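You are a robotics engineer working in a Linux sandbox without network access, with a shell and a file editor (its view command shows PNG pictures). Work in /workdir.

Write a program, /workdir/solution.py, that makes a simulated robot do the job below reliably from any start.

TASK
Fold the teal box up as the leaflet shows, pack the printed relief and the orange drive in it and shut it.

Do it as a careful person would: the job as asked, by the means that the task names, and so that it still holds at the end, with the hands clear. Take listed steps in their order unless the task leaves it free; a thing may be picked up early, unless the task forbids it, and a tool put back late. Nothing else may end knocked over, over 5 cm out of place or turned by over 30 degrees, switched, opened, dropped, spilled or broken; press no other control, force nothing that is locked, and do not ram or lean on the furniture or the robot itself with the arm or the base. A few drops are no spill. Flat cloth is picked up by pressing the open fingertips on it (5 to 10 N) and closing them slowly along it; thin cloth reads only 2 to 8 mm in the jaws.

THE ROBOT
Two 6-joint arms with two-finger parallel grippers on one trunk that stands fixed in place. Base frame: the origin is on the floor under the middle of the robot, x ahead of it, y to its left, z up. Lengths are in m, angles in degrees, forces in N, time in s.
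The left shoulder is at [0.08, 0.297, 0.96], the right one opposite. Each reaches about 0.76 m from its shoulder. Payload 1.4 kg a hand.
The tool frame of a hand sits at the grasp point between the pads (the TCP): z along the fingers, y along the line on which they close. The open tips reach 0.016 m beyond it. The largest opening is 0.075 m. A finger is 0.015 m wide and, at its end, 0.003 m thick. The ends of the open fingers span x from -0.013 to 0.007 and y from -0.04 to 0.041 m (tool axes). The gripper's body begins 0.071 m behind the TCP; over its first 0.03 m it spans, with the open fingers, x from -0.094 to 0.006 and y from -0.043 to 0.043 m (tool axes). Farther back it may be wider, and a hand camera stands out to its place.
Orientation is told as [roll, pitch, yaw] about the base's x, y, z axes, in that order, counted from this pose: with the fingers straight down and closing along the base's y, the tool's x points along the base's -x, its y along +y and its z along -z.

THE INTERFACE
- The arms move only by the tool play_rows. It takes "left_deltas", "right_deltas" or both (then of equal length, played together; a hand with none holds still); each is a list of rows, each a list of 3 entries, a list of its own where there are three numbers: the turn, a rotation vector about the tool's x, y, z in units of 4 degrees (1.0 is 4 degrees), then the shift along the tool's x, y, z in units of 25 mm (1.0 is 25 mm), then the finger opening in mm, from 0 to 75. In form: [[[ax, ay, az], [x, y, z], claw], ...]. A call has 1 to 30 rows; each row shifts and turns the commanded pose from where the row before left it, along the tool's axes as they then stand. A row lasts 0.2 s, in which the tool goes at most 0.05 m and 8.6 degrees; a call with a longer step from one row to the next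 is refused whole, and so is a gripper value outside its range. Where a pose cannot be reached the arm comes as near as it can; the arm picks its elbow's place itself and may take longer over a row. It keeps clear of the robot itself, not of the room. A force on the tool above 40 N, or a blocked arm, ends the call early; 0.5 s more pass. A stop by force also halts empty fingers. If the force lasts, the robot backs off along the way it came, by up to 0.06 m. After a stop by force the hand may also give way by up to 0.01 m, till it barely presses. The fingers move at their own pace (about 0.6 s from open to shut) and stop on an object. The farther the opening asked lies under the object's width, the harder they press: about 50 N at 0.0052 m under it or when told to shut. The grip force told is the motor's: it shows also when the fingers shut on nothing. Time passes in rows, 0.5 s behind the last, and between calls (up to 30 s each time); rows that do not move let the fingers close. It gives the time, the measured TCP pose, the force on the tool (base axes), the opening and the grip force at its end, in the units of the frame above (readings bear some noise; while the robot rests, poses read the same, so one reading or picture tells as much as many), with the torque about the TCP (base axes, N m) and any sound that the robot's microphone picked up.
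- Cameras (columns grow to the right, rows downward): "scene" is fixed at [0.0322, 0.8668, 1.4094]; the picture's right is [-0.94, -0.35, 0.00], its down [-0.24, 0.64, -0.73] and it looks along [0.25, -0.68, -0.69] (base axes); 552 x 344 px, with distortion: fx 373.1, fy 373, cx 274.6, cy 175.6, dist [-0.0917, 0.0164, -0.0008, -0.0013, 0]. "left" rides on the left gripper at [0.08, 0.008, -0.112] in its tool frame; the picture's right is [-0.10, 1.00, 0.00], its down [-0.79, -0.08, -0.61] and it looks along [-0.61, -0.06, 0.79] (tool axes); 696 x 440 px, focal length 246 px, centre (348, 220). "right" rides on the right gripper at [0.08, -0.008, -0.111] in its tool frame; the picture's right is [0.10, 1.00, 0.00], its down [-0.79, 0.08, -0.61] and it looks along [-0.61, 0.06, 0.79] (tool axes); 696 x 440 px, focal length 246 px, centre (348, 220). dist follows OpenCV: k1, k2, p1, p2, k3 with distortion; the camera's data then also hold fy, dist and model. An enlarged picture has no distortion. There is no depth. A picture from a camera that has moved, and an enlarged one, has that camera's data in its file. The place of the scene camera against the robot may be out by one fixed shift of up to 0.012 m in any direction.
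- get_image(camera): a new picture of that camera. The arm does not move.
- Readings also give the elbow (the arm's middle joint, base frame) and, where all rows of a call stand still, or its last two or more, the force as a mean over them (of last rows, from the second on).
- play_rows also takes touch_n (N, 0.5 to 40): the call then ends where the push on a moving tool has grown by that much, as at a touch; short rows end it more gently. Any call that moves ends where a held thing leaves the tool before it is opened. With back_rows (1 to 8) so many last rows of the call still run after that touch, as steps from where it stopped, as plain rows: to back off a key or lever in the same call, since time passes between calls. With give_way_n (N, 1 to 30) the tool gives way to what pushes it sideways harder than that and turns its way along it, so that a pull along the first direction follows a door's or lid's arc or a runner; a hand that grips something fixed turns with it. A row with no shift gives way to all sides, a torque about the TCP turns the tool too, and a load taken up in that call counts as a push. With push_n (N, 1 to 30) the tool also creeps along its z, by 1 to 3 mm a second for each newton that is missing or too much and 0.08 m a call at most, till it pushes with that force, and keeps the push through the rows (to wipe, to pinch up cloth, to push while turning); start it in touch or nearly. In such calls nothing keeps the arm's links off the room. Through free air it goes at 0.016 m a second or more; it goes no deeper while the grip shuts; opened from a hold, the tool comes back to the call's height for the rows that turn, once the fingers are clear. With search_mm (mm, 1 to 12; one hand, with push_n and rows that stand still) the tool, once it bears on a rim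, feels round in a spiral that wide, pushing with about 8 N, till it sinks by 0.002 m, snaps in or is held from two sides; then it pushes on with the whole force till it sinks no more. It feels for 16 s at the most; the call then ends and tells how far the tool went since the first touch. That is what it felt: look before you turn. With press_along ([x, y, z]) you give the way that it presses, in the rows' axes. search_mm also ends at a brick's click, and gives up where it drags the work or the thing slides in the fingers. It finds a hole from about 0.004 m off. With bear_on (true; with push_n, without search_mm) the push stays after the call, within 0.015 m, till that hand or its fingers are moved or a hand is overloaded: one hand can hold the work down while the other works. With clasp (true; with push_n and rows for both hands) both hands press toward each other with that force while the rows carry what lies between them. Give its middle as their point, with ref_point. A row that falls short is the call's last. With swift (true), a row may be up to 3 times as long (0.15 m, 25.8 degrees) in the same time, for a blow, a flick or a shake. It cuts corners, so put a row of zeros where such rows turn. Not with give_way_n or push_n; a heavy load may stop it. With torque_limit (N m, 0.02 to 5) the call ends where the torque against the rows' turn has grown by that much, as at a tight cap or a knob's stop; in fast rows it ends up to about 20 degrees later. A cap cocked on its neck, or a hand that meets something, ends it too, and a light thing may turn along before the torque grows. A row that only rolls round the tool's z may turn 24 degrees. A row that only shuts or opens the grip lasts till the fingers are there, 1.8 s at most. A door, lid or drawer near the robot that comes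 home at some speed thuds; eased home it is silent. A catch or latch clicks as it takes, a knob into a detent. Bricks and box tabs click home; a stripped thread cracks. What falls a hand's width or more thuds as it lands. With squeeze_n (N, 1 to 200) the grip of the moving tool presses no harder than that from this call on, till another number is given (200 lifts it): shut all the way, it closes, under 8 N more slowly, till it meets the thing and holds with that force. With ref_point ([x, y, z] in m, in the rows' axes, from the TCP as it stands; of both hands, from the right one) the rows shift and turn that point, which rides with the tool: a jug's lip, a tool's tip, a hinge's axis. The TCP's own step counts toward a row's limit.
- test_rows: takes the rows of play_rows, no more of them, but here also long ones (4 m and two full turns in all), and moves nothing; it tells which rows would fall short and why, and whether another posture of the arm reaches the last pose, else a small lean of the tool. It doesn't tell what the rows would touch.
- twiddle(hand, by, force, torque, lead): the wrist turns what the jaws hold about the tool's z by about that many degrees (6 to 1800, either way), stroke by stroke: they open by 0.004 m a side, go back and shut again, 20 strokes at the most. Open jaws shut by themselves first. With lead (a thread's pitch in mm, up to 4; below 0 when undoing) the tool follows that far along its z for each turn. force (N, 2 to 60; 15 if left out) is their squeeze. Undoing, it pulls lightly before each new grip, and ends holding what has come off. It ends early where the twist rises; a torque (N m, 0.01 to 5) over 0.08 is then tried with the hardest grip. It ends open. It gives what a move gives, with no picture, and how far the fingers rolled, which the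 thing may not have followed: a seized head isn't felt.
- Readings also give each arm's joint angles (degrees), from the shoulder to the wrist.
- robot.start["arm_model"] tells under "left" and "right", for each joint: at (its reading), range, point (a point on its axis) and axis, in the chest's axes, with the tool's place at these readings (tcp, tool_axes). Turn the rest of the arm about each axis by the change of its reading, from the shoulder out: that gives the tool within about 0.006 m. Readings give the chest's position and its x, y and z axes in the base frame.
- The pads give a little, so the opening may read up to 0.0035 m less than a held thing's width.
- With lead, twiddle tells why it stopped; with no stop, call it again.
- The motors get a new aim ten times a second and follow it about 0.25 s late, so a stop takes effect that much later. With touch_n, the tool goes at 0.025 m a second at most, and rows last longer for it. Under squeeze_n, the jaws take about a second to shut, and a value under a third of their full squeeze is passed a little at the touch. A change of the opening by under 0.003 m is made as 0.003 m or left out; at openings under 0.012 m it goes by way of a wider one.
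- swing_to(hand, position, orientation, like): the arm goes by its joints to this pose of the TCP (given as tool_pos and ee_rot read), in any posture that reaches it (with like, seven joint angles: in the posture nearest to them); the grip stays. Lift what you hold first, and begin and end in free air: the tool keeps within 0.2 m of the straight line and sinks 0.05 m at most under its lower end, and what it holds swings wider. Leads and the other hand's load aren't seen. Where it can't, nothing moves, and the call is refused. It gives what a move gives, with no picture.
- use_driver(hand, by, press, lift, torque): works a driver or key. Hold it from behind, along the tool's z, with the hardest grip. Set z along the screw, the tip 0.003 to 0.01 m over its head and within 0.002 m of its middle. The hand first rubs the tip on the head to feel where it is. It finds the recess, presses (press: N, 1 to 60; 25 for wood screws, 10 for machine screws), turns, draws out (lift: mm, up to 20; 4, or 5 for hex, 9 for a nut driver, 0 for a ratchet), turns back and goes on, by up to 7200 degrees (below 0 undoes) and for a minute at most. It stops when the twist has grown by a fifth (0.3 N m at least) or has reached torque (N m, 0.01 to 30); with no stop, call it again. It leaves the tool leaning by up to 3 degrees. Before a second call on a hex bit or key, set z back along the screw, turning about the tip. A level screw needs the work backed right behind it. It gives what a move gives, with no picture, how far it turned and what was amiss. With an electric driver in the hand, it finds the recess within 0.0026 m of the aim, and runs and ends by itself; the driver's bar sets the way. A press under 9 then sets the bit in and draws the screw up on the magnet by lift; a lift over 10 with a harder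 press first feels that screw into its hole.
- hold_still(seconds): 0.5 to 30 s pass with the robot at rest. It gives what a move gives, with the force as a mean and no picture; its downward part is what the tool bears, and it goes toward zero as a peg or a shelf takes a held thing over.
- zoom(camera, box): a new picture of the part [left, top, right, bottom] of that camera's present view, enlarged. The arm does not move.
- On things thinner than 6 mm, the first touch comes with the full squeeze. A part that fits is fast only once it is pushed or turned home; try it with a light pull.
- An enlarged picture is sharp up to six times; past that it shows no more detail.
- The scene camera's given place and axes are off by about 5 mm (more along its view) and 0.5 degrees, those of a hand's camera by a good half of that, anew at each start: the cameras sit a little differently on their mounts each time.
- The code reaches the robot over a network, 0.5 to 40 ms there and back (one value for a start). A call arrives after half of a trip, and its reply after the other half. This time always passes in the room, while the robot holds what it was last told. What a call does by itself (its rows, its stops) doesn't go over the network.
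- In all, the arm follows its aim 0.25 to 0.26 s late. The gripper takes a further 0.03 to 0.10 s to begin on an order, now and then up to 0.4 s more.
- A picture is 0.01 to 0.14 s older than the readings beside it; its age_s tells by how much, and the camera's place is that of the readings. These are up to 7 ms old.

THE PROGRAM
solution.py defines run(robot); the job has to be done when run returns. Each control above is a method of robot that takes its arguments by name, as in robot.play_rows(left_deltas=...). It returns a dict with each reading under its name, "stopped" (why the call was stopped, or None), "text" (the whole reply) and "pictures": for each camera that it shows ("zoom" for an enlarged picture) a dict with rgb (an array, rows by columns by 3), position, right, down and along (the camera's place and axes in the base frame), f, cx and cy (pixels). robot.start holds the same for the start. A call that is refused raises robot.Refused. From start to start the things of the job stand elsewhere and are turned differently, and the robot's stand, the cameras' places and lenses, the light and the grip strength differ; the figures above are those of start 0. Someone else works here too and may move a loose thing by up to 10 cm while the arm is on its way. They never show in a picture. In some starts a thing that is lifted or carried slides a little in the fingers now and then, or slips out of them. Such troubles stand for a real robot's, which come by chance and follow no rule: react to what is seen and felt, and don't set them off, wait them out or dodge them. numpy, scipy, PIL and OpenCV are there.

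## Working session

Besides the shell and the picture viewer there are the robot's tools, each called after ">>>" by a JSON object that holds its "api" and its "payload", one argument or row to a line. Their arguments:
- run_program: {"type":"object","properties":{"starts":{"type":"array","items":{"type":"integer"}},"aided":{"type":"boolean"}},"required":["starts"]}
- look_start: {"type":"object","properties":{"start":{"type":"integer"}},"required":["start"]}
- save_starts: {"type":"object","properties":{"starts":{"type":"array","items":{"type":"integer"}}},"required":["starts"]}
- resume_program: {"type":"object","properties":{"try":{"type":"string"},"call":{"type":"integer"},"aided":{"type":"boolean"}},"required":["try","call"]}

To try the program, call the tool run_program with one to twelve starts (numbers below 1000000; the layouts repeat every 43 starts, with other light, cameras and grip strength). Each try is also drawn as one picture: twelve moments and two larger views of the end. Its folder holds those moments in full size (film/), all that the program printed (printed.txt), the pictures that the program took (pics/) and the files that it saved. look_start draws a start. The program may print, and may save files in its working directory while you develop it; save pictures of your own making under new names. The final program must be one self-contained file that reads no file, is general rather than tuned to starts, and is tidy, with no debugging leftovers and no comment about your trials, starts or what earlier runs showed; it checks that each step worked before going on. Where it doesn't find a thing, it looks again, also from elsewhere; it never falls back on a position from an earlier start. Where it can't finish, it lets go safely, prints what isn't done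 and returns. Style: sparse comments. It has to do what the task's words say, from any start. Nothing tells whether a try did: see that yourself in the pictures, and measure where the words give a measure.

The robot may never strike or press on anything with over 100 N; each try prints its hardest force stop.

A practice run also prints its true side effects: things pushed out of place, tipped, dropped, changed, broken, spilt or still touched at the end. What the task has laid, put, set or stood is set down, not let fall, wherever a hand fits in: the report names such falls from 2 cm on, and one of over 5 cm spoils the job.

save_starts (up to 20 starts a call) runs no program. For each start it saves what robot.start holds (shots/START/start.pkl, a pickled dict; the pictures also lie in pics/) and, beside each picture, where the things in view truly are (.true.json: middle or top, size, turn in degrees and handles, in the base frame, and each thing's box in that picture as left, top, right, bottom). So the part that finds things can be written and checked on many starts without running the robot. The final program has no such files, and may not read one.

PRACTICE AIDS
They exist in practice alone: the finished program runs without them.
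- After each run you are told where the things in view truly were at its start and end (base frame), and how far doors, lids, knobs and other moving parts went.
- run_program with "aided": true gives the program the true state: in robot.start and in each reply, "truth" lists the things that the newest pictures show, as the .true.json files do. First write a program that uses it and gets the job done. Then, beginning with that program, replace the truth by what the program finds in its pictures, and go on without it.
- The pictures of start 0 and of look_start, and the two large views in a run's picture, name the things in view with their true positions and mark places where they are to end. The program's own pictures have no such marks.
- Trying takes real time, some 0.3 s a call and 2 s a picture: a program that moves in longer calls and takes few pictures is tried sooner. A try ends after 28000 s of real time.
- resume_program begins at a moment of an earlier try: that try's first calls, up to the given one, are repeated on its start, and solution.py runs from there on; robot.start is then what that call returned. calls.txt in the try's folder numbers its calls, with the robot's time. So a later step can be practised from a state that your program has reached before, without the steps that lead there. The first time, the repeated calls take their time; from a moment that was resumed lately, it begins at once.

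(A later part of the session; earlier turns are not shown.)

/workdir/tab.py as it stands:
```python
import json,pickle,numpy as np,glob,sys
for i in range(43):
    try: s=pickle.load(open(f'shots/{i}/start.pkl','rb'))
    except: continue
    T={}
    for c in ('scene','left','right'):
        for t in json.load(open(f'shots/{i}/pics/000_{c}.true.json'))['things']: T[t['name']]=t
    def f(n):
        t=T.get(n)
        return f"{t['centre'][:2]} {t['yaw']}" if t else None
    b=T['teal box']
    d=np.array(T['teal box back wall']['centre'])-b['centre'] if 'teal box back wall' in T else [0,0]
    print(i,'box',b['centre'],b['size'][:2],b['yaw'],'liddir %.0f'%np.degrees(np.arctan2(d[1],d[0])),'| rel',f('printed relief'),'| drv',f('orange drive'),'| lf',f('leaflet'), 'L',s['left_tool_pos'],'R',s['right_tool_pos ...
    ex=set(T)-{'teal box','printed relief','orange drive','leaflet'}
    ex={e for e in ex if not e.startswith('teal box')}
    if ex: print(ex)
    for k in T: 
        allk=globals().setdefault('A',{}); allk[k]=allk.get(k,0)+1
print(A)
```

>>> {"api": "run_program", "payload": {
  "starts": [0],
  "aided": true
}}

```text
start 0: the program ran to its end; ended at 0 s after 5 calls; force stops 0; side effects: none; picture: runs/003_start0/film.png
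truly, at the start (base frame, m): teal box middle [0.308, 0.232, 0.741], turned 5.0 degrees; printed relief middle [0.247, -0.048, 0.752], turned -134.0 degrees; teal box inside top [0.308, 0.234, 0.743], turned 5.0 degrees; orange drive middle [0.475, -0.126, 0.749], turned -61.0 degrees; teal box right side middle [0.411, 0.242, 0.741], turned to 0.0 degrees (shut 90.0, open 0.0); teal box back wall middle [0.299, 0.34, 0.741], turned to -0.0 degrees (shut 90.0, open 0.0); teal box right back ear middle [0.401, 0.349, 0.741], turned to 0.0 degrees (shut 90.0, open 0.0); teal box front wall middle [0.318, 0.125, 0.741], turned to -0.0 degrees (shut 90.0, open 0.0); teal box right front ear middle [0.421, 0.132, 0.741], turned to -0.0 degrees (shut 90.0, open 0.0); teal box left side middle [0.205, 0.223, 0.741], turned to 0.0 degrees (shut 90.0, open 0.0); teal box wall top middle [0.32, 0.1, 0.741], turned to 0.0 degrees (shut 90.0, open 0.0); teal box inner wall middle [0.322, 0.075, 0.741], turned to 0.0 degrees (shut 90.0, open 0.0); teal box left back ear middle [0.196, 0.33, 0.741], turned to 0.0 degrees (shut 90.0, open 0.0); leaflet middle [0.589, 0.333, 0.873], turned -81.0 degrees; teal box left front ear middle [0.216, 0.113, 0.741], turned to -0.0 degrees (shut 90.0, open 0.0); teal box lid middle [0.289, 0.443, 0.741], turned to 0.0 degrees (shut 90.0, open 0.0)
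truly, at the end (base frame, m): teal box middle [0.308, 0.232, 0.741], turned 5.0 degrees; printed relief middle [0.247, -0.048, 0.752], turned -134.0 degrees; teal box inside top [0.308, 0.234, 0.743], turned 5.0 degrees; orange drive middle [0.475, -0.126, 0.749], turned -61.0 degrees; teal box right side middle [0.411, 0.242, 0.741], turned to 0.0 degrees (shut 90.0, open 0.0); teal box back wall middle [0.299, 0.34, 0.741], turned to -0.0 degrees (shut 90.0, open 0.0); teal box right back ear middle [0.401, 0.349, 0.741], turned to 0.0 degrees (shut 90.0, open 0.0); teal box front wall middle [0.318, 0.125, 0.741], turned to -0.0 degrees (shut 90.0, open 0.0); teal box right front ear middle [0.421, 0.132, 0.741], turned to -0.0 degrees (shut 90.0, open 0.0); teal box left side middle [0.205, 0.223, 0.741], turned to 0.0 degrees (shut 90.0, open 0.0); teal box wall top middle [0.32, 0.1, 0.741], turned to 0.0 degrees (shut 90.0, open 0.0); teal box inner wall middle [0.322, 0.075, 0.741], turned to 0.0 degrees (shut 90.0, open 0.0); teal box left back ear middle [0.196, 0.33, 0.741], turned to 0.0 degrees (shut 90.0, open 0.0); leaflet middle [0.589, 0.333, 0.873], turned -81.0 degrees; teal box left front ear middle [0.216, 0.113, 0.741], turned to -0.0 degrees (shut 90.0, open 0.0); teal box lid middle [0.289, 0.443, 0.741], turned to 0.0 degrees (shut 90.0, open 0.0)
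truly, parts that move: teal box right side turns from 90 (shut) to 0 (open) degrees: 0 at the start, 0 to 0 on the way, 0 at the end; teal box back wall turns from 90 (shut) to 0 (open) degrees: -0 at the start, -0 to -0 on the way, -0 at the end; teal box right back ear turns from 90 (shut) to 0 (open) degrees: 0 at the start, 0 to 0 on the way, 0 at the end; teal box front wall turns from 90 (shut) to 0 (open) degrees: -0 at the start, -0 to -0 on the way, -0 at the end; teal box right front ear turns from 90 (shut) to 0 (open) degrees: -0 at the start, -0 to -0 on the way, -0 at the end; teal box left side turns from 90 (shut) to 0 (open) degrees: 0 at the start, 0 to 0 on the way, 0 at the end; teal box wall top turns from 90 (shut) to 0 (open) degrees: 0 at the start, 0 to 0 on the way, 0 at the end; teal box inner wall turns from 90 (shut) to 0 (open) degrees: 0 at the start, 0 to 0 on the way, 0 at the end
0.743], 'size': [0.136, 0.136], 'yaw': 5.0}, {'name': 'orange drive', 'centre': [0.475, -0.126, 0.749], 'size': [0.095, 0.052, 0.018], 'yaw': -61.0, 'tilt': 0, 'foot_top_z': [0.74, 0.758]}, {'name': 'teal box right side', 'centre': [0.411, 0.242, 0.741], 'moves': 'turns', 'axis': [0.09, -1.0, 0.0], 'pivot': [0.389, 0.24, 0.741], 'now': 0.0, 'shut_open': [90.0, 0.0]}, {'name': 'teal box back wall', 'centre': [0.299, 0.34, 0.741], 'moves': 'turns', 'axis': [1.0, 0.09, 0.0], 'pivot': [0.301, 0.319, 0.741], 'now': -0.0, 'shut_open': [90.0, 0.0]}, {'name': 'teal box right back ear', 'centre': [0.401, 0.349, 0.741], 'handles': [[0.395, 0.366, 0.741]], 'moves': 'turns', 'axis': [1.0, 0.09, 0.0], 'pivot': [0.404, 0.325, 0.741], 'now': 0.0, 'shut_open': [90.0, 0.0]}, {'name': 'teal box front wall', 'centre': [0.318, 0.125, 0.741], 'moves': 'turns', 'axis': [-1.0, -0.09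, 0.0], 'pivot': [0.316, 0.146, 0.741], 'now': -0.0, 'shut_open': [90.0, 0.0]}, {'name': 'teal box right front ear', 'centre': [0.421, 0.132, 0.741], 'handles': [[0.418, 0.111, 0.741]], 'moves': 'turns', 'axis': [-1.0, -0.09, 0.0], 'pivot': [0.419, 0.159, 0.741], 'now': -0.0, 'shut_open': [90.0, 0.0]}, {'name': 'teal box left side', 'centre': [0.205, 0.223, 0.741], 'moves': 'turns', 'axis': [-0.09, 1.0, 0.0], 'pivot': [0.227, 0.225, 0.741], 'now': 0.0, 'shut_open': [90.0, 0.0]}, {'name': 'teal box wall top', 'centre': [0.32, 0.1, 0.741], 'moves': 'turns', 'axis': [-1.0, -0.09, 0.0], 'pivot': [0.32, 0.103, 0.741], 'now': 0.0, 'shut_open': [90.0, 0.0]}, {'name': 'teal box inner wall', 'centre': [0.322, 0.075, 0.741], 'handles': [[0.323, 0.062, 0.741]], 'moves': 'turns', 'axis': [-1.0, -0.09, 0.0], 'pivot': [0.32, 0.097, 0.741], 'now': 0.0, 'shut_open': [90.0, 0.0]}, {'name': 'teal box left back ear', 'centre': [0.196, 0.33, 0.741], 'handles': [[0.203, 0.349, 0.741]], 'moves': 'turns', 'axis': [1.0, 0.09, 0.0], 'pivot': [0.197, 0.306, 0.741], 'now': 0.0, 'shut_open': [90.0, 0.0]}, {'name': 'leaflet', 'centre': [0.589, 0.333, 0.873], 'size': [0.42, 0.193, 0.265], 'yaw': -81.0, 'tilt': 0, 'foot_top_z': [0.74, 1.005]}, {'name': 'teal box left front ear', 'centre': [0.216, 0.113, 0.741], 'handles': [[0.226, 0.093, 0.741]], 'moves': 'turns', 'axis': [-1.0, -0.09, 0.0], 'pivot': [0.212, 0.14, 0.741], 'now': -0.0, 'shut_open': [90.0, 0.0]}, {'name': 'teal box lid', 'centre': [0.289, 0.443, 0.741], 'moves': 'turns', 'axis': [1.0, 0.09, 0.0], 'pivot': [0.297, 0.362, 0.741], 'now': 0.0, 'shut_open': [90.0, 0.0]}]
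```

```bash
cd /workdir; ls runs/003_start0 runs/003_start0/pics; cat runs/003_start0/calls.txt; python3 -c "
import cv2,glob
for f in sorted(glob.glob('runs/003_start0/pics/*.png')): print(f,cv2.imread(f).shape)"
```

```text
runs/003_start0:
calls.txt
film
film.png
pics
printed.txt
solution.py

runs/003_start0/pics:
000_left.json
000_left.png
000_right.json
000_right.png
000_scene.json
000_scene.png
001_zoom.json
001_zoom.png
002_zoom.json
002_zoom.png
003_zoom.json
003_zoom.png
004_zoom.json
004_zoom.png
005_zoom.json
005_zoom.png
1 0.0 s zoom
2 0.1 s zoom
3 0.1 s zoom
4 0.1 s zoom
5 0.1 s zoom
runs/003_start0/pics/000_left.png (440, 696, 3)
runs/003_start0/pics/000_right.png (440, 696, 3)
runs/003_start0/pics/000_scene.png (344, 552, 3)
runs/003_start0/pics/001_zoom.png (347, 552, 3)
runs/003_start0/pics/002_zoom.png (347, 552, 3)
runs/003_start0/pics/003_zoom.png (347, 552, 3)
runs/003_start0/pics/004_zoom.png (347, 552, 3)
runs/003_start0/pics/005_zoom.png (440, 696, 3)
```

```bash
cd /workdir; cat > solution.py <<'E'
import numpy as np, os, cv2
def run(robot):
    print(os.getcwd(), os.listdir('.'), os.path.exists('/workdir/tab.py'))
    x0,y0=15,65
    ims=[]
    for j in range(3):
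        row=[]
        for i in range(3):
            r=robot.zoom(camera='scene',box=[x0+i*80,y0+j*55,x0+i*80+88,y0+j*55+55])
            row.append(r['pictures']['zoom']['rgb'][:,:,::-1])
        ims.append(np.hstack(row))
    cv2.imwrite('leaf.png',np.vstack(ims))
    print({k:v for k,v in r['pictures']['zoom'].items() if k!='rgb'})
E
```

```text
(no output)
```

>>> {"api": "run_program", "payload": {
  "starts": [15]
}}

```text
start 15: the program ran to its end; ended at 0 s after 9 calls; force stops 0; side effects: none; picture: runs/004_start15/film.png
truly, at the start (base frame, m): teal box middle [0.347, 0.17, 0.741], turned -35.0 degrees; printed relief middle [0.441, -0.057, 0.752], turned 164.0 degrees; teal box inside top [0.348, 0.172, 0.743], turned -35.0 degrees; orange drive middle [0.557, -0.054, 0.749], turned 96.0 degrees; teal box left side middle [0.262, 0.229, 0.741], turned to 0.0 degrees (shut 90.0, open 0.0); teal box left back ear middle [0.324, 0.317, 0.741], turned to 0.0 degrees (shut 90.0, open 0.0); teal box back wall middle [0.409, 0.259, 0.741], turned to -0.0 degrees (shut 90.0, open 0.0); teal box front wall middle [0.286, 0.081, 0.741], turned to -0.0 degrees (shut 90.0, open 0.0); teal box left front ear middle [0.2, 0.138, 0.741], turned to -0.0 degrees (shut 90.0, open 0.0); teal box right side middle [0.432, 0.112, 0.741], turned to 0.0 degrees (shut 90.0, open 0.0); teal box wall top middle [0.272, 0.061, 0.741], turned to 0.0 degrees (shut 90.0, open 0.0); teal box right back ear middle [0.493, 0.2, 0.741], turned to 0.0 degrees (shut 90.0, open 0.0); teal box left lid wing middle [0.392, 0.4, 0.741], turned to 0.0 degrees (shut 90.0, open 0.0); teal box lid middle [0.467, 0.344, 0.741], turned to 0.0 degrees (shut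 90.0, open 0.0); teal box inner wall middle [0.258, 0.04, 0.741], turned to 0.0 degrees (shut 90.0, open 0.0); teal box right front ear middle [0.369, 0.021, 0.741], turned to -0.0 degrees (shut 90.0, open 0.0)
truly, at the end (base frame, m): teal box middle [0.347, 0.17, 0.741], turned -35.0 degrees; printed relief middle [0.441, -0.057, 0.752], turned 164.0 degrees; teal box inside top [0.348, 0.172, 0.743], turned -35.0 degrees; orange drive middle [0.557, -0.054, 0.749], turned 96.0 degrees; teal box left side middle [0.262, 0.229, 0.741], turned to 0.0 degrees (shut 90.0, open 0.0); teal box left back ear middle [0.324, 0.317, 0.741], turned to 0.0 degrees (shut 90.0, open 0.0); teal box back wall middle [0.409, 0.259, 0.741], turned to -0.0 degrees (shut 90.0, open 0.0); teal box front wall middle [0.286, 0.081, 0.741], turned to -0.0 degrees (shut 90.0, open 0.0); teal box left front ear middle [0.2, 0.138, 0.741], turned to -0.0 degrees (shut 90.0, open 0.0); teal box right side middle [0.432, 0.112, 0.741], turned to 0.0 degrees (shut 90.0, open 0.0); teal box wall top middle [0.272, 0.061, 0.741], turned to 0.0 degrees (shut 90.0, open 0.0); teal box right back ear middle [0.493, 0.2, 0.741], turned to 0.0 degrees (shut 90.0, open 0.0); teal box left lid wing middle [0.392, 0.4, 0.741], turned to 0.0 degrees (shut 90.0, open 0.0); teal box lid middle [0.467, 0.344, 0.741], turned to 0.0 degrees (shut 90.0, open 0.0); teal box inner wall middle [0.258, 0.04, 0.741], turned to 0.0 degrees (shut 90.0, open 0.0); teal box right front ear middle [0.369, 0.021, 0.741], turned to -0.0 degrees (shut 90.0, open 0.0)
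truly, parts that move: teal box left side turns from 90 (shut) to 0 (open) degrees: 0 at the start, 0 to 0 on the way, 0 at the end; teal box left back ear turns from 90 (shut) to 0 (open) degrees: 0 at the start, 0 to 0 on the way, 0 at the end; teal box back wall turns from 90 (shut) to 0 (open) degrees: -0 at the start, -0 to -0 on the way, -0 at the end; teal box front wall turns from 90 (shut) to 0 (open) degrees: -0 at the start, -0 to -0 on the way, -0 at the end; teal box left front ear turns from 90 (shut) to 0 (open) degrees: -0 at the start, -0 to -0 on the way, -0 at the end; teal box right side turns from 90 (shut) to 0 (open) degrees: 0 at the start, 0 to 0 on the way, 0 at the end; teal box wall top turns from 90 (shut) to 0 (open) degrees: 0 at the start, 0 to 0 on the way, 0 at the end; teal box right back ear turns from 90 (shut) to 0 (open) degrees: 0 at the start, 0 to 0 on the way, 0 at the end
/workdir/runs/004_start15 ['.link', 'solution.py', 'printed.txt', 'pics'] True
{'position': array([0.0912, 0.937 , 1.112 ]), 'right': array([-0.8837, -0.468 ,  0.    ]), 'down': array([-0.1653,  0.3122, -0.9355]), 'along': array([ 0.4379, -0.8267, -0.3532]), 'f': 2677.8, 'cx': 624.4, 'cy': 4.3, 'age_s': 0.028}
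```

View /workdir/runs/004_start15/leaf.png

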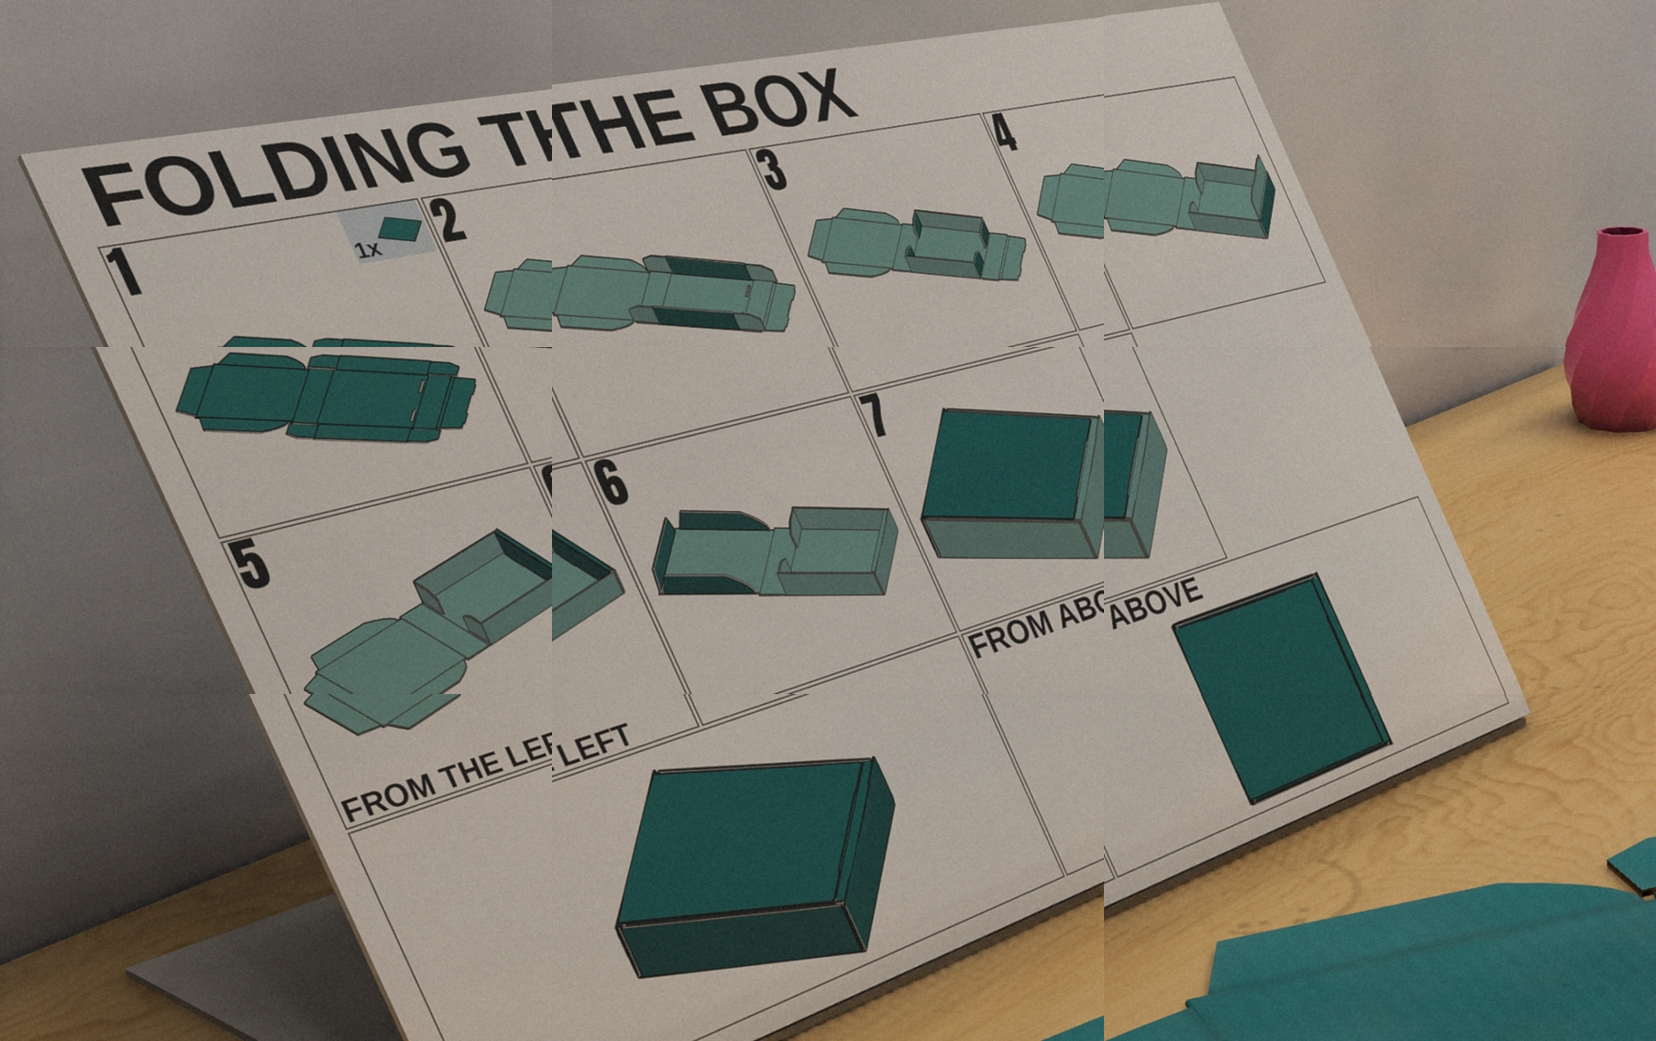

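```bash
cd /workdir
cat > dev0.py <<'E'
import numpy as np, pickle, cv2
from scipy.spatial.transform import Rotation as Rot
R0=np.diag([-1.,1,-1])
def rpy(r,p,y): return Rot.from_euler('xyz',[r,p,y],degrees=True).as_matrix()@R0
class Bot:
    def __init__(s,robot):
        s.r=robot; s.last=robot.start; s.log=[]
        s.cmd={h:s.meas(h) for h in('left','right')}
        s.gap={h:s.last[h+'_finger_gap']*1000 for h in('left','right')}
    def meas(s,h): return np.array(s.last[h+'_tool_pos']),rpy(*s.last[h+'_ee_rot'])
    def note(s,r,tag=''):
        s.last={**s.last,**r}
        s.log.append((tag,{h:s.cmd[h] for h in s.cmd},r))
        return r
    def rows(s,h,p,R,gap=None,n=None,v=0.03,w=7):
        p0,Ra=s.cmd[h]; p=np.array(p,float)
        rv=Rot.from_matrix(Ra.T@R).as_rotvec()
        n=n or max(1,int(np.ceil(max(np.linalg.norm(p-p0)/v,np.degrees(np.linalg.norm(rv))/w))))
        if gap is not None: s.gap[h]=gap
        out=[];Rc=Ra
        for i in range(n):
            out.append([(np.degrees(rv/n)/4).tolist(),(Rc.T@(p-p0)/n/0.025).tolist(),float(s.gap[h])])
            Rc=Rc@Rot.from_rotvec(rv/n).as_matrix()
        s.cmd[h]=(p,R)
        return out
    def go(s,h,p,R,gap=None,n=None,v=0.03,w=7,**k):
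        rows=s.rows(h,p,R,gap,n,v,w)
        while rows:
            r=s.note(s.r.play_rows(**{h+'_deltas':rows[:30]},**k),'go'); rows=rows[30:]
        pm,Rm=s.meas(h)
        print(h,'t %.1f'%r['clock'],'err mm',np.round((pm-p)*1000,1),'deg',np.round(np.degrees(Rot.from_matrix(Rm@R.T).as_rotvec()),1),'F',r[h+'_wrist_force'],r['stopped'],list(r.get('pictures',{})))
        return r
    def pic(s,c): return s.note(s.r.get_image(camera=c),'pic')
    def save(s): pickle.dump(s.log,open('log.pkl','wb'))
E
cat > solution.py <<'E'
import sys; sys.path.insert(0,'/workdir')
from dev0 import *
import time
def run(robot):
    b=Bot(robot)
    t=time.time()
    r=b.go('left',[0.35,0.2,0.95],rpy(0,0,0))
    print(r['text'],r.keys(),time.time()-t)
    for i in range(3):
        r=b.go('left',[0.35,0.2,0.95],rpy(0,0,0))
    r=b.go('left',[0.35,0.25,0.90],rpy(0,0,0))
    r=b.go('left',[0.35,0.25,0.90],rpy(0,0,0))
    r=b.go('left',[0.42,0.25,0.95],rpy(0,20,0))
    t=time.time()
    r=b.pic('left');print(r['text'],r.keys(),time.time()-t)
    r=b.go('left',[0.35,0.15,0.88],rpy(0,30,0))
    b.pic('left')
    r=b.go('left',[0.35,0.3,0.88],rpy(0,30,0))
    b.pic('left')
    r=b.go('left',[0.35,0.45,0.88],rpy(0,30,0))
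    b.pic('left')
    b.pic('scene')
    b.save()
E
```

```text
(no output)
```

>>> {"api": "run_program", "payload": {
  "starts": [25],
  "aided": true
}}

```text
start 25: the program crashed; ended at 0 s after 1 calls; force stops 0; side effects: none; picture: runs/005_start25/film.png
truly, at the start (base frame, m): teal box middle [0.472, 0.271, 0.741], turned -1.0 degrees; printed relief middle [0.372, -0.043, 0.752], turned 31.0 degrees; teal box inside top [0.472, 0.272, 0.743], turned -1.0 degrees; orange drive middle [0.472, -0.186, 0.749], turned 22.0 degrees; teal box left lid wing middle [0.381, 0.486, 0.741], turned to 0.0 degrees (shut 90.0, open 0.0); teal box left back ear middle [0.37, 0.379, 0.741], turned to 0.0 degrees (shut 90.0, open 0.0); teal box lid middle [0.475, 0.482, 0.741], turned to 0.0 degrees (shut 90.0, open 0.0); teal box lid flap middle [0.476, 0.58, 0.741], turned to 0.0 degrees (shut 90.0, open 0.0); teal box left side middle [0.369, 0.272, 0.741], turned to 0.0 degrees (shut 90.0, open 0.0); teal box back wall middle [0.473, 0.379, 0.741], turned to -0.0 degrees (shut 90.0, open 0.0); teal box right lid wing middle [0.568, 0.484, 0.741], turned to 0.0 degrees (shut 90.0, open 0.0)
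truly, at the end (base frame, m): teal box middle [0.472, 0.271, 0.741], turned -1.0 degrees; printed relief middle [0.372, -0.043, 0.752], turned 31.0 degrees; teal box inside top [0.472, 0.272, 0.743], turned -1.0 degrees; orange drive middle [0.472, -0.186, 0.749], turned 22.0 degrees; teal box left lid wing middle [0.381, 0.486, 0.741], turned to 0.0 degrees (shut 90.0, open 0.0); teal box left back ear middle [0.37, 0.379, 0.741], turned to 0.0 degrees (shut 90.0, open 0.0); teal box lid middle [0.475, 0.482, 0.741], turned to 0.0 degrees (shut 90.0, open 0.0); teal box lid flap middle [0.476, 0.58, 0.741], turned to 0.0 degrees (shut 90.0, open 0.0); teal box left side middle [0.369, 0.272, 0.741], turned to 0.0 degrees (shut 90.0, open 0.0); teal box back wall middle [0.473, 0.379, 0.741], turned to -0.0 degrees (shut 90.0, open 0.0); teal box right lid wing middle [0.568, 0.484, 0.741], turned to 0.0 degrees (shut 90.0, open 0.0)
truly, parts that move: teal box left lid wing turns from 90 (shut) to 0 (open) degrees: 0 at the start, 0 to 0 on the way, 0 at the end; teal box left back ear turns from 90 (shut) to 0 (open) degrees: 0 at the start, 0 to 0 on the way, 0 at the end; teal box lid turns from 90 (shut) to 0 (open) degrees: 0 at the start, 0 to 0 on the way, 0 at the end; teal box lid flap turns from 90 (shut) to 0 (open) degrees: 0 at the start, 0 to 0 on the way, 0 at the end; teal box left side turns from 90 (shut) to 0 (open) degrees: 0 at the start, 0 to 0 on the way, 0 at the end; teal box back wall turns from 90 (shut) to 0 (open) degrees: -0 at the start, -0 to -0 on the way, -0 at the end; teal box right lid wing turns from 90 (shut) to 0 (open) degrees: 0 at the start, 0 to 0 on the way, 0 at the end
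Traceback (most recent call last):
  File "solution.py", line 7, in run
    r=b.go('left',[0.35,0.2,0.95],rpy(0,0,0))
  File "/workdir/dev0.py", line 29, in go
    r=s.note(s.r.play_rows(**{h+'_deltas':rows[:30]},**k),'go'); rows=rows[30:]
             ~~~~~~~~~~~~~^^^^^^^^^^^^^^^^^^^^^^^^^^^^^^^
Refused: 75.2 is not a number from 0 to 75
```

```bash
cd /workdir; sed -i "s/s.gap={h:s.last\[h+'_finger_gap'\]\*1000 for/s.gap={h:min(75,s.last[h+'_finger_gap']*1000) for/" dev0.py
```

```text
(no output)
```

>>> {"api": "run_program", "payload": {
  "starts": [25],
  "aided": true
}}

```text
start 25: the program ran to its end; ended at 13 s after 15 calls; force stops 0; side effects: none; picture: runs/006_start25/film.png
truly, at the start (base frame, m): teal box middle [0.472, 0.271, 0.741], turned -1.0 degrees; printed relief middle [0.372, -0.043, 0.752], turned 31.0 degrees; teal box inside top [0.472, 0.272, 0.743], turned -1.0 degrees; orange drive middle [0.472, -0.186, 0.749], turned 22.0 degrees; teal box left lid wing middle [0.381, 0.486, 0.741], turned to 0.0 degrees (shut 90.0, open 0.0); teal box left back ear middle [0.37, 0.379, 0.741], turned to 0.0 degrees (shut 90.0, open 0.0); teal box lid middle [0.475, 0.482, 0.741], turned to 0.0 degrees (shut 90.0, open 0.0); teal box lid flap middle [0.476, 0.58, 0.741], turned to 0.0 degrees (shut 90.0, open 0.0); teal box left side middle [0.369, 0.272, 0.741], turned to 0.0 degrees (shut 90.0, open 0.0); teal box back wall middle [0.473, 0.379, 0.741], turned to -0.0 degrees (shut 90.0, open 0.0); teal box right lid wing middle [0.568, 0.484, 0.741], turned to 0.0 degrees (shut 90.0, open 0.0)
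truly, at the end (base frame, m): teal box middle [0.472, 0.271, 0.741], turned -1.0 degrees; printed relief middle [0.372, -0.043, 0.752], turned 31.0 degrees; orange drive middle [0.472, -0.186, 0.749], turned 22.0 degrees; teal box left lid wing middle [0.381, 0.486, 0.741], turned to 0.0 degrees (shut 90.0, open 0.0); teal box left back ear middle [0.37, 0.379, 0.741], turned to 0.0 degrees (shut 90.0, open 0.0); teal box lid middle [0.475, 0.482, 0.741], turned to 0.0 degrees (shut 90.0, open 0.0); teal box back wall middle [0.473, 0.379, 0.741], turned to -0.0 degrees (shut 90.0, open 0.0); teal box left side middle [0.369, 0.272, 0.741], turned to 0.0 degrees (shut 90.0, open 0.0); teal box lid flap middle [0.476, 0.58, 0.741], turned to 0.0 degrees (shut 90.0, open 0.0); teal box right lid wing middle [0.568, 0.484, 0.741], turned to 0.0 degrees (shut 90.0, open 0.0); teal box right back ear middle [0.576, 0.377, 0.741], turned to 0.0 degrees (shut 90.0, open 0.0); teal box left front ear middle [0.368, 0.161, 0.741], turned to -0.0 degrees (shut 90.0, open 0.0); teal box right side middle [0.575, 0.269, 0.741], turned to 0.0 degrees (shut 90.0, open 0.0); teal box front wall middle [0.471, 0.162, 0.741], turned to -0.0 degrees (shut 90.0, open 0.0); teal box wall top middle [0.47, 0.137, 0.741], turned to -0.0 degrees (shut 90.0, open 0.0); teal box inner wall middle [0.47, 0.113, 0.741], turned to 0.0 degrees (shut 90.0, open 0.0)
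truly, parts that move: teal box left lid wing turns from 90 (shut) to 0 (open) degrees: 0 at the start, 0 to 0 on the way, 0 at the end; teal box left back ear turns from 90 (shut) to 0 (open) degrees: 0 at the start, 0 to 0 on the way, 0 at the end; teal box lid turns from 90 (shut) to 0 (open) degrees: 0 at the start, 0 to 0 on the way, 0 at the end; teal box lid flap turns from 90 (shut) to 0 (open) degrees: 0 at the start, 0 to 0 on the way, 0 at the end; teal box left side turns from 90 (shut) to 0 (open) degrees: 0 at the start, 0 to 0 on the way, 0 at the end; teal box back wall turns from 90 (shut) to 0 (open) degrees: -0 at the start, -0 to -0 on the way, -0 at the end; teal box right lid wing turns from 90 (shut) to 0 (open) degrees: 0 at the start, 0 to 0 on the way, 0 at the end; teal box left front ear turns from 90 (shut) to 0 (open) degrees: -0 at the start, -0 to -0 on the way, -0 at the end
left t 2.8 err mm [-3.7  0.   4.7] deg [ 0.   0.4 -0.3] F [-2.0, 0.8, -0.5] None []
clock: 2.8
left_tool_pos: [0.3463, 0.2, 0.9547]
left_ee_rot: [0.0, 0.4, -0.3]
left_wrist_force: [-2.0, 0.8, -0.5]
left_torque: [-0.01, 0.01, 0.0]
left_finger_gap: 0.0752
left_grip_force: 0.1
left_joint angles: [16.8, 16.5, 0.0, 91.4, 72.4, 89.9, 16.5]
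left_elbow: [0.1509, 0.2721, 1.2131]
right_tool_pos: [0.2862, -0.4268, 0.9499]
right_ee_rot: [-0.5, 0.5, -0.1]
right_wrist_force: [-0.3, -0.3, -0.3]
right_torque: [-0.03, 0.0, 0.03]
right_finger_gap: 0.0752
right_grip_force: 0.0
right_joint angles: [-24.8, 6.4, 0.0, 104.8, 69.1, 90.6, -24.7]
right_elbow: [0.105, -0.321, 1.2221]
left joints allow a turn about the tool's z of: [140.0, -100.0]
chest position: [-0.0, -0.0, 0.96]
chest axes: [[1.0, 0.0, 0.0], [0.0, 1.0, 0.0], [0.0, 0.0, 1.0]] dict_keys(['stopped', 'text', 'clock', 'left_tool_pos', 'left_ee_rot', 'left_wrist_force', 'left_torque', 'left_finger_gap', 'left_grip_force', 'left_joint angles', 'left_elbow', 'right_tool_pos', 'right_ee_rot', 'right_wrist_force', 'right_torque', 'right_finger_gap', 'right_grip_force', 'right_joint angles', 'right_elbow', "left joints allow a turn about the tool's z of", 'chest position', 'chest axes', 'truth', 'pictures']) 3.139665365219116
left t 3.5 err mm [-3.1 -0.3  4.6] deg [-0.1  0.3 -0.3] F [-1.4, 0.4, 0.3] None []
left t 4.2 err mm [-3.1 -0.3  4.6] deg [-0.1  0.3 -0.3] F [-0.3, -0.1, -0.1] None []
left t 5.0 err mm [-3.  -0.4  4.6] deg [-0.1  0.3 -0.3] F [-0.7, 0.2, 0.1] None []
left t 6.1 err mm [ 1.9 -1.8  4.1] deg [-0.1 -0.2 -0.1] F [1.5, -0.1, 0.8] None []
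left t 6.9 err mm [ 1.8 -1.9  4.2] deg [-0.1 -0.2 -0. ] F [-0.1, 0.1, 0.0] None []
left t 8.0 err mm [-24.5   0.6 -13.6] deg [ 0.3 -6.8  0.1] F [-0.9, 0.3, 0.3] None []
taken dict_keys(['stopped', 'text', 'taken', 'truth', 'pictures']) 1.1734981536865234
left t 9.6 err mm [-14.4   4.4 -20.5] deg [ 0.  -7.2  0.1] F [-1.0, 0.7, 0.4] None []
left t 11.2 err mm [-13.6   2.2 -21.3] deg [ 0.  -6.6  0.4] F [1.9, 0.0, -0.6] None []
left t 13.0 err mm [-12.2   0.7 -23. ] deg [ 0.1 -7.1  0.4] F [-0.3, -1.3, 0.4] None []
```

```bash
cd /workdir; ls runs/006_start25/pics; cat > mont.py <<'E'
import sys,cv2,numpy as np,glob
def mont(files,out,cols=2,w=None):
    ims=[cv2.imread(f) if isinstance(f,str) else f for f in files]
    W=w or max(i.shape[1] for i in ims)
    ims=[cv2.resize(i,(W,int(i.shape[0]*W/i.shape[1])),interpolation=cv2.INTER_AREA if W<i.shape[1] else cv2.INTER_CUBIC) for i in ims]
    H=max(i.shape[0] for i in ims)
    o=[]
    for f,i in zip(files,ims):
        i=np.pad(i,((0,H-i.shape[0]),(0,0),(0,0)))
        if isinstance(f,str): cv2.putText(i,f.split('/')[-1][:-4],(4,16),0,0.5,(0,255,255),1)
        o.append(i)
    while len(o)%cols:o.append(o[0]*0)
    cv2.imwrite(out,np.vstack([np.hstack(o[j:j+cols]) for j in range(0,len(o),cols)]))
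if __name__=='__main__':
    mont(sys.argv[3:],'/workdir/v/m.png',int(sys.argv[1]),int(sys.argv[2]) or None)
E
python3 mont.py 2 0 $(ls runs/006_start25/pics/*left.png | tail -4)
```

```text
000_left.json
000_left.png
000_right.json
000_right.png
000_scene.json
000_scene.png
009_left.json
009_left.png
011_left.json
011_left.png
014_left.json
014_left.png
016_left.json
016_left.png
017_scene.json
017_scene.png
```

View /workdir/v/m.png

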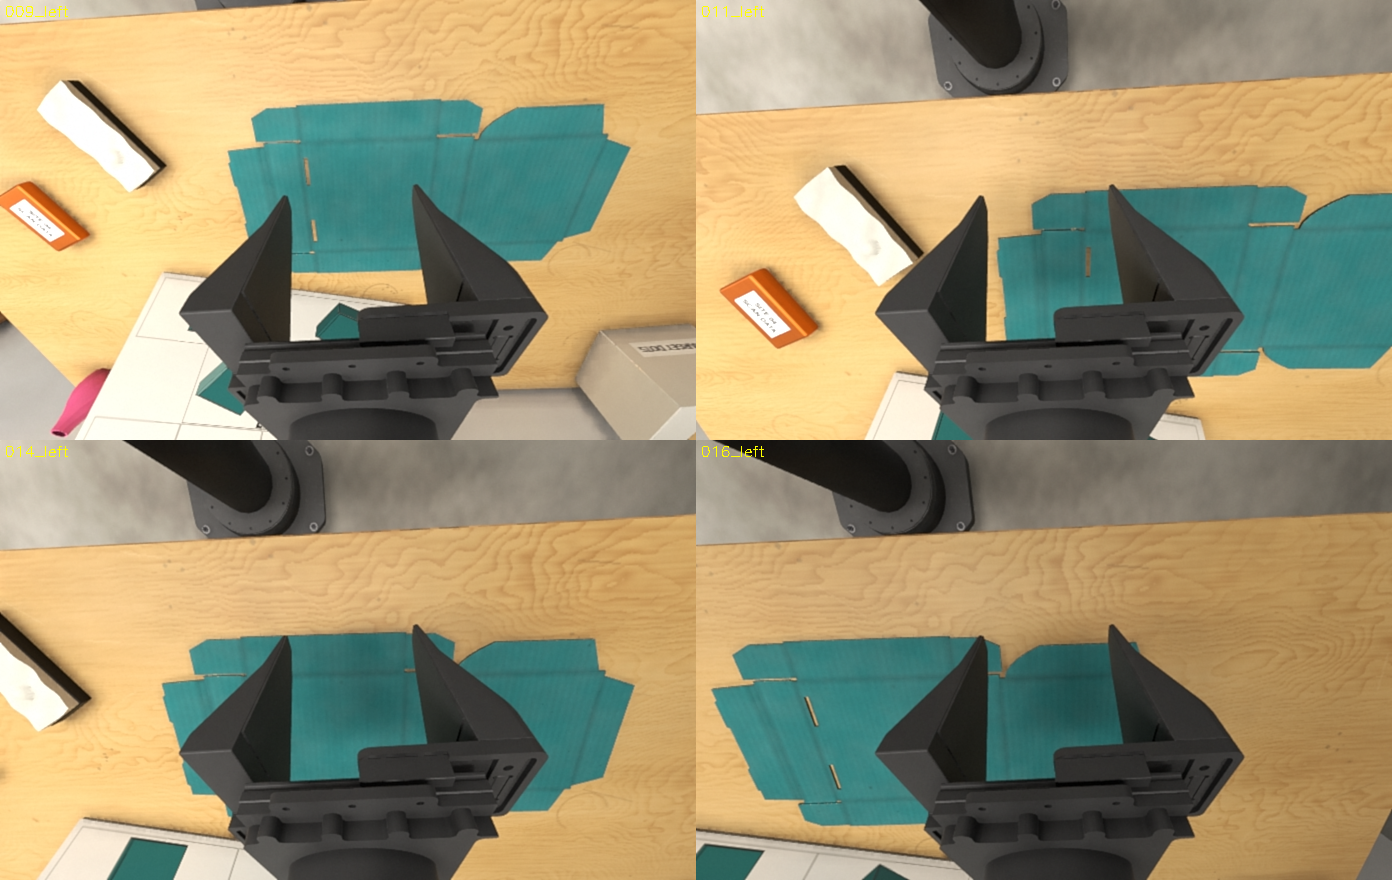

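```bash
cd /workdir; cat > geo0.py <<'E'
import json,pickle,numpy as np,collections
A=collections.defaultdict(list)
for i in range(32):
    T={}
    for c in ('scene','left','right'):
        for t in json.load(open(f'shots/{i}/pics/000_{c}.true.json'))['things']: T[t['name']]=t
    b=T['teal box']; c=np.array(b['centre'])
    parts=[t for n,t in T.items() if 'pivot' in t]
    # refine yaw by symmetric parts
    ys=[];ws=[]
    for n in ('lid flap','lid','back wall','front wall','wall top','inner wall'):
        t=T.get('teal box '+n)
        if t:
            d=np.array(t['centre'])-c
            a=np.degrees(np.arctan2(d[1],d[0]))-90
            a=(a-b['yaw']+90)%180-90
            ys.append(a);ws.append(d@d)
    y=np.radians(b['yaw']+(np.average(ys,weights=ws) if ys else 0))
    R=np.array([[np.cos(y),-np.sin(y),0],[np.sin(y),np.cos(y),0],[0,0,1]])
    for n,t in T.items():
        if n.startswith('teal box '):
            for k in ('centre','pivot','top'):
                if k in t: A[n,k].append(R.T@(np.array(t[k])-c))
            if 'handles' in t: A[n,'handle'].append(R.T@(np.array(t['handles'][0])-c))
            if 'axis' in t: A[n,'axis'].append(R.T@np.array(t['axis'])/1000)
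for k in sorted(A): print(k[0][9:],k[1],np.round(np.mean(A[k],0)*1000,1),np.round(np.std(A[k],0)*1000,1)[:2],len(A[k]))
E
python3 geo0.py
cat > solution.py <<'E'
import sys; sys.path.insert(0,'/workdir')
from dev0 import *
def run(robot):
    b=Bot(robot)
    for y in range(160,310,50):
        for x in range(145,310,80):
            b.note(robot.zoom(camera='scene',box=[x,y,x+92,y+57]))
    # gripper close-ups
    b.save()
E
```

```text
back wall axis [1. 0. 0.] [0. 0.] 30
back wall centre [1.000e-01 1.082e+02 0.000e+00] [0.4 0.4] 30
back wall pivot [ 0.1 86.7  0. ] [0.4 0.4] 30
front wall axis [-1. -0.  0.] [0. 0.] 28
front wall centre [ 1.000e-01 -1.082e+02  0.000e+00] [0.4 0.4] 28
front wall pivot [ -0.  -86.6   0. ] [0.3 0.4] 28
inner wall axis [-1. -0.  0.] [0. 0.] 24
inner wall centre [-1.000e-01 -1.576e+02  0.000e+00] [0.3 0.4] 24
inner wall handle [  -0.  -170.6    0. ] [0.4 0.4] 24
inner wall pivot [   0.  -136.3    0. ] [0.4 0.4] 24
inside top [-0.   1.8  2. ] [0.4 0.5] 32
left back ear axis [1. 0. 0.] [0. 0.] 31
left back ear centre [-102.8  107.6    0. ] [0.4 0.4] 31
left back ear handle [-94.1 125.7   0. ] [0.4 0.5] 31
left back ear pivot [-103.6   83.2    0. ] [0.4 0.4] 31
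left front ear axis [-1. -0.  0.] [0. 0.] 29
left front ear centre [-103.  -110.3    0. ] [0.4 0.4] 29
left front ear handle [ -94.2 -131.1    0. ] [0.4 0.4] 29
left front ear pivot [-103.7  -83.1    0. ] [0.3 0.4] 29
left lid wing axis [-0.  1.  0.] [0. 0.] 27
left lid wing centre [-93.4 214.3   0. ] [0.4 0.5] 27
left lid wing handle [-103.9  223.6    0. ] [0.4 0.5] 27
left lid wing pivot [-77.  211.4   0. ] [0.4 0.5] 27
left side axis [-0.  1.  0.] [0. 0.] 30
left side centre [-1.031e+02  1.000e-01  0.000e+00] [0.3 0.5] 30
left side pivot [-81.5   0.    0. ] [0.4 0.3] 30
lid axis [1. 0. 0.] [0. 0.] 31
lid centre [-1.000e-01  2.113e+02  0.000e+00] [0.3 0.4] 31
lid pivot [ -0.  129.7   0. ] [0.4 0.4] 31
lid flap axis [1. 0. 0.] [0. 0.] 10
lid flap centre [  0.  309.8   0. ] [0.1 0.5] 10
lid flap handle [1.000e-01 3.197e+02 0.000e+00] [0.2 0.5] 10
lid flap pivot [1.000e-01 2.925e+02 0.000e+00] [0.4 0.3] 10
right back ear axis [1. 0. 0.] [0. 0.] 28
right back ear centre [102.9 107.7   0. ] [0.4 0.4] 28
right back ear handle [ 98.9 125.8   0. ] [0.4 0.4] 28
right back ear pivot [103.7  83.2   0. ] [0.5 0.4] 28
right front ear axis [-1. -0.  0.] [0. 0.] 21
right front ear centre [ 103.  -110.3    0. ] [0.4 0.4] 21
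right front ear handle [  98.8 -131.2    0. ] [0.3 0.4] 21
right front ear pivot [103.8 -83.    0. ] [0.3 0.4] 21
right lid wing axis [ 0. -1.  0.] [0. 0.] 11
right lid wing centre [ 93.6 214.3   0. ] [0.3 0.4] 11
right lid wing handle [104.  223.7   0. ] [0.3 0.5] 11
right lid wing pivot [ 77.1 211.5   0. ] [0.4 0.3] 11
right side axis [ 0. -1.  0.] [0. 0.] 28
right side centre [103.1   0.    0. ] [0.4 0.4] 28
right side pivot [81.5  0.1  0. ] [0.3 0.4] 28
wall top axis [-1. -0.  0.] [0. 0.] 28
wall top centre [   0. -133.    0.] [0.3 0.5] 28
wall top pivot [  -0.  -129.5    0. ] [0.4 0.4] 28
```

>>> {"api": "run_program", "payload": {
  "starts": [7]
}}

```text
start 7: the program ran to its end; ended at 0 s after 9 calls; force stops 0; side effects: none; picture: runs/007_start7/film.png
truly, at the start (base frame, m): teal box middle [0.464, 0.326, 0.741], turned 161.0 degrees; printed relief middle [0.418, -0.137, 0.752], turned -170.0 degrees; teal box inside top [0.464, 0.324, 0.743], turned 161.0 degrees; orange drive middle [0.6, -0.067, 0.749], turned 35.0 degrees; teal box right front ear middle [0.402, 0.464, 0.741], turned to -0.0 degrees (shut 90.0, open 0.0); teal box right side middle [0.367, 0.359, 0.741], turned to 0.0 degrees (shut 90.0, open 0.0); teal box inner wall middle [0.515, 0.475, 0.741], turned to 0.0 degrees (shut 90.0, open 0.0); teal box wall top middle [0.507, 0.452, 0.741], turned to 0.0 degrees (shut 90.0, open 0.0); teal box front wall middle [0.499, 0.429, 0.741], turned to -0.0 degrees (shut 90.0, open 0.0); teal box right back ear middle [0.332, 0.257, 0.741], turned to 0.0 degrees (shut 90.0, open 0.0); teal box left front ear middle [0.597, 0.398, 0.741], turned to -0.0 degrees (shut 90.0, open 0.0)
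truly, at the end (base frame, m): teal box middle [0.464, 0.326, 0.741], turned 161.0 degrees; printed relief middle [0.418, -0.137, 0.752], turned -170.0 degrees; teal box inside top [0.464, 0.324, 0.743], turned 161.0 degrees; orange drive middle [0.6, -0.067, 0.749], turned 35.0 degrees; teal box right front ear middle [0.402, 0.464, 0.741], turned to -0.0 degrees (shut 90.0, open 0.0); teal box right side middle [0.367, 0.359, 0.741], turned to 0.0 degrees (shut 90.0, open 0.0); teal box inner wall middle [0.515, 0.475, 0.741], turned to 0.0 degrees (shut 90.0, open 0.0); teal box wall top middle [0.507, 0.452, 0.741], turned to 0.0 degrees (shut 90.0, open 0.0); teal box front wall middle [0.499, 0.429, 0.741], turned to -0.0 degrees (shut 90.0, open 0.0); teal box right back ear middle [0.332, 0.257, 0.741], turned to 0.0 degrees (shut 90.0, open 0.0); teal box left front ear middle [0.597, 0.398, 0.741], turned to -0.0 degrees (shut 90.0, open 0.0)
truly, parts that move: teal box right front ear turns from 90 (shut) to 0 (open) degrees: -0 at the start, -0 to -0 on the way, -0 at the end; teal box right side turns from 90 (shut) to 0 (open) degrees: 0 at the start, 0 to 0 on the way, 0 at the end; teal box inner wall turns from 90 (shut) to 0 (open) degrees: 0 at the start, 0 to 0 on the way, 0 at the end; teal box wall top turns from 90 (shut) to 0 (open) degrees: 0 at the start, 0 to 0 on the way, 0 at the end; teal box front wall turns from 90 (shut) to 0 (open) degrees: -0 at the start, -0 to -0 on the way, -0 at the end; teal box right back ear turns from 90 (shut) to 0 (open) degrees: 0 at the start, 0 to 0 on the way, 0 at the end; teal box left front ear turns from 90 (shut) to 0 (open) degrees: -0 at the start, -0 to -0 on the way, -0 at the end
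```

```bash
cd /workdir; cat > rect0.py <<'E'
import pickle,numpy as np,cv2
L=pickle.load(open('runs/007_start7/log.pkl','rb'))
c=np.array([0.464,0.326,0.743]);y=np.radians(161)
R=np.array([[np.cos(y),-np.sin(y),0],[np.sin(y),np.cos(y),0],[0,0,1]])
S=3
vv,uu=np.meshgrid(np.arange(-210*S,360*S)/S,np.arange(-150*S,150*S)/S)
P=np.stack([uu,vv,0*uu],-1)/1000@R.T+c
acc=np.zeros(P.shape);W=np.zeros(P.shape[:2])
for _,_,r in L:
    p=r['pictures']['zoom'];d=P-p['position'];z=d@p['along']
    x=(d@p['right'])/z*p['f']+p['cx'];yy=(d@p['down'])/z*p['f']+p['cy']
    h,w=p['rgb'].shape[:2]
    wt=np.clip(np.minimum(np.minimum(x,w-1-x),np.minimum(yy,h-1-yy)),0,20)
    acc+=cv2.remap(p['rgb'],x.astype('f4'),yy.astype('f4'),cv2.INTER_CUBIC)*wt[...,None];W+=wt
im=(acc/np.maximum(W,1e-6)[...,None]).clip(0,255)
im=(255*(im/255)**0.6).astype('u1')[:,:,::-1].copy()
cv2.imwrite('v/rect_raw.png',im)
for v in range(-200,360,50): cv2.line(im,((v+210)*S,0),((v+210)*S,12),(0,0,255));cv2.putText(im,str(v),((v+210)*S,26),0,0.5,(0,0,255))
for u in range(-150,150,50): cv2.line(im,(0,(u+150)*S),(12,(u+150)*S),(0,0,255));cv2.putText(im,str(u),(14,(u+150)*S),0,0.5,(0,0,255))
cv2.imwrite('v/rect.png',im)
E
python3 rect0.py
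```

```text
(no output)
```

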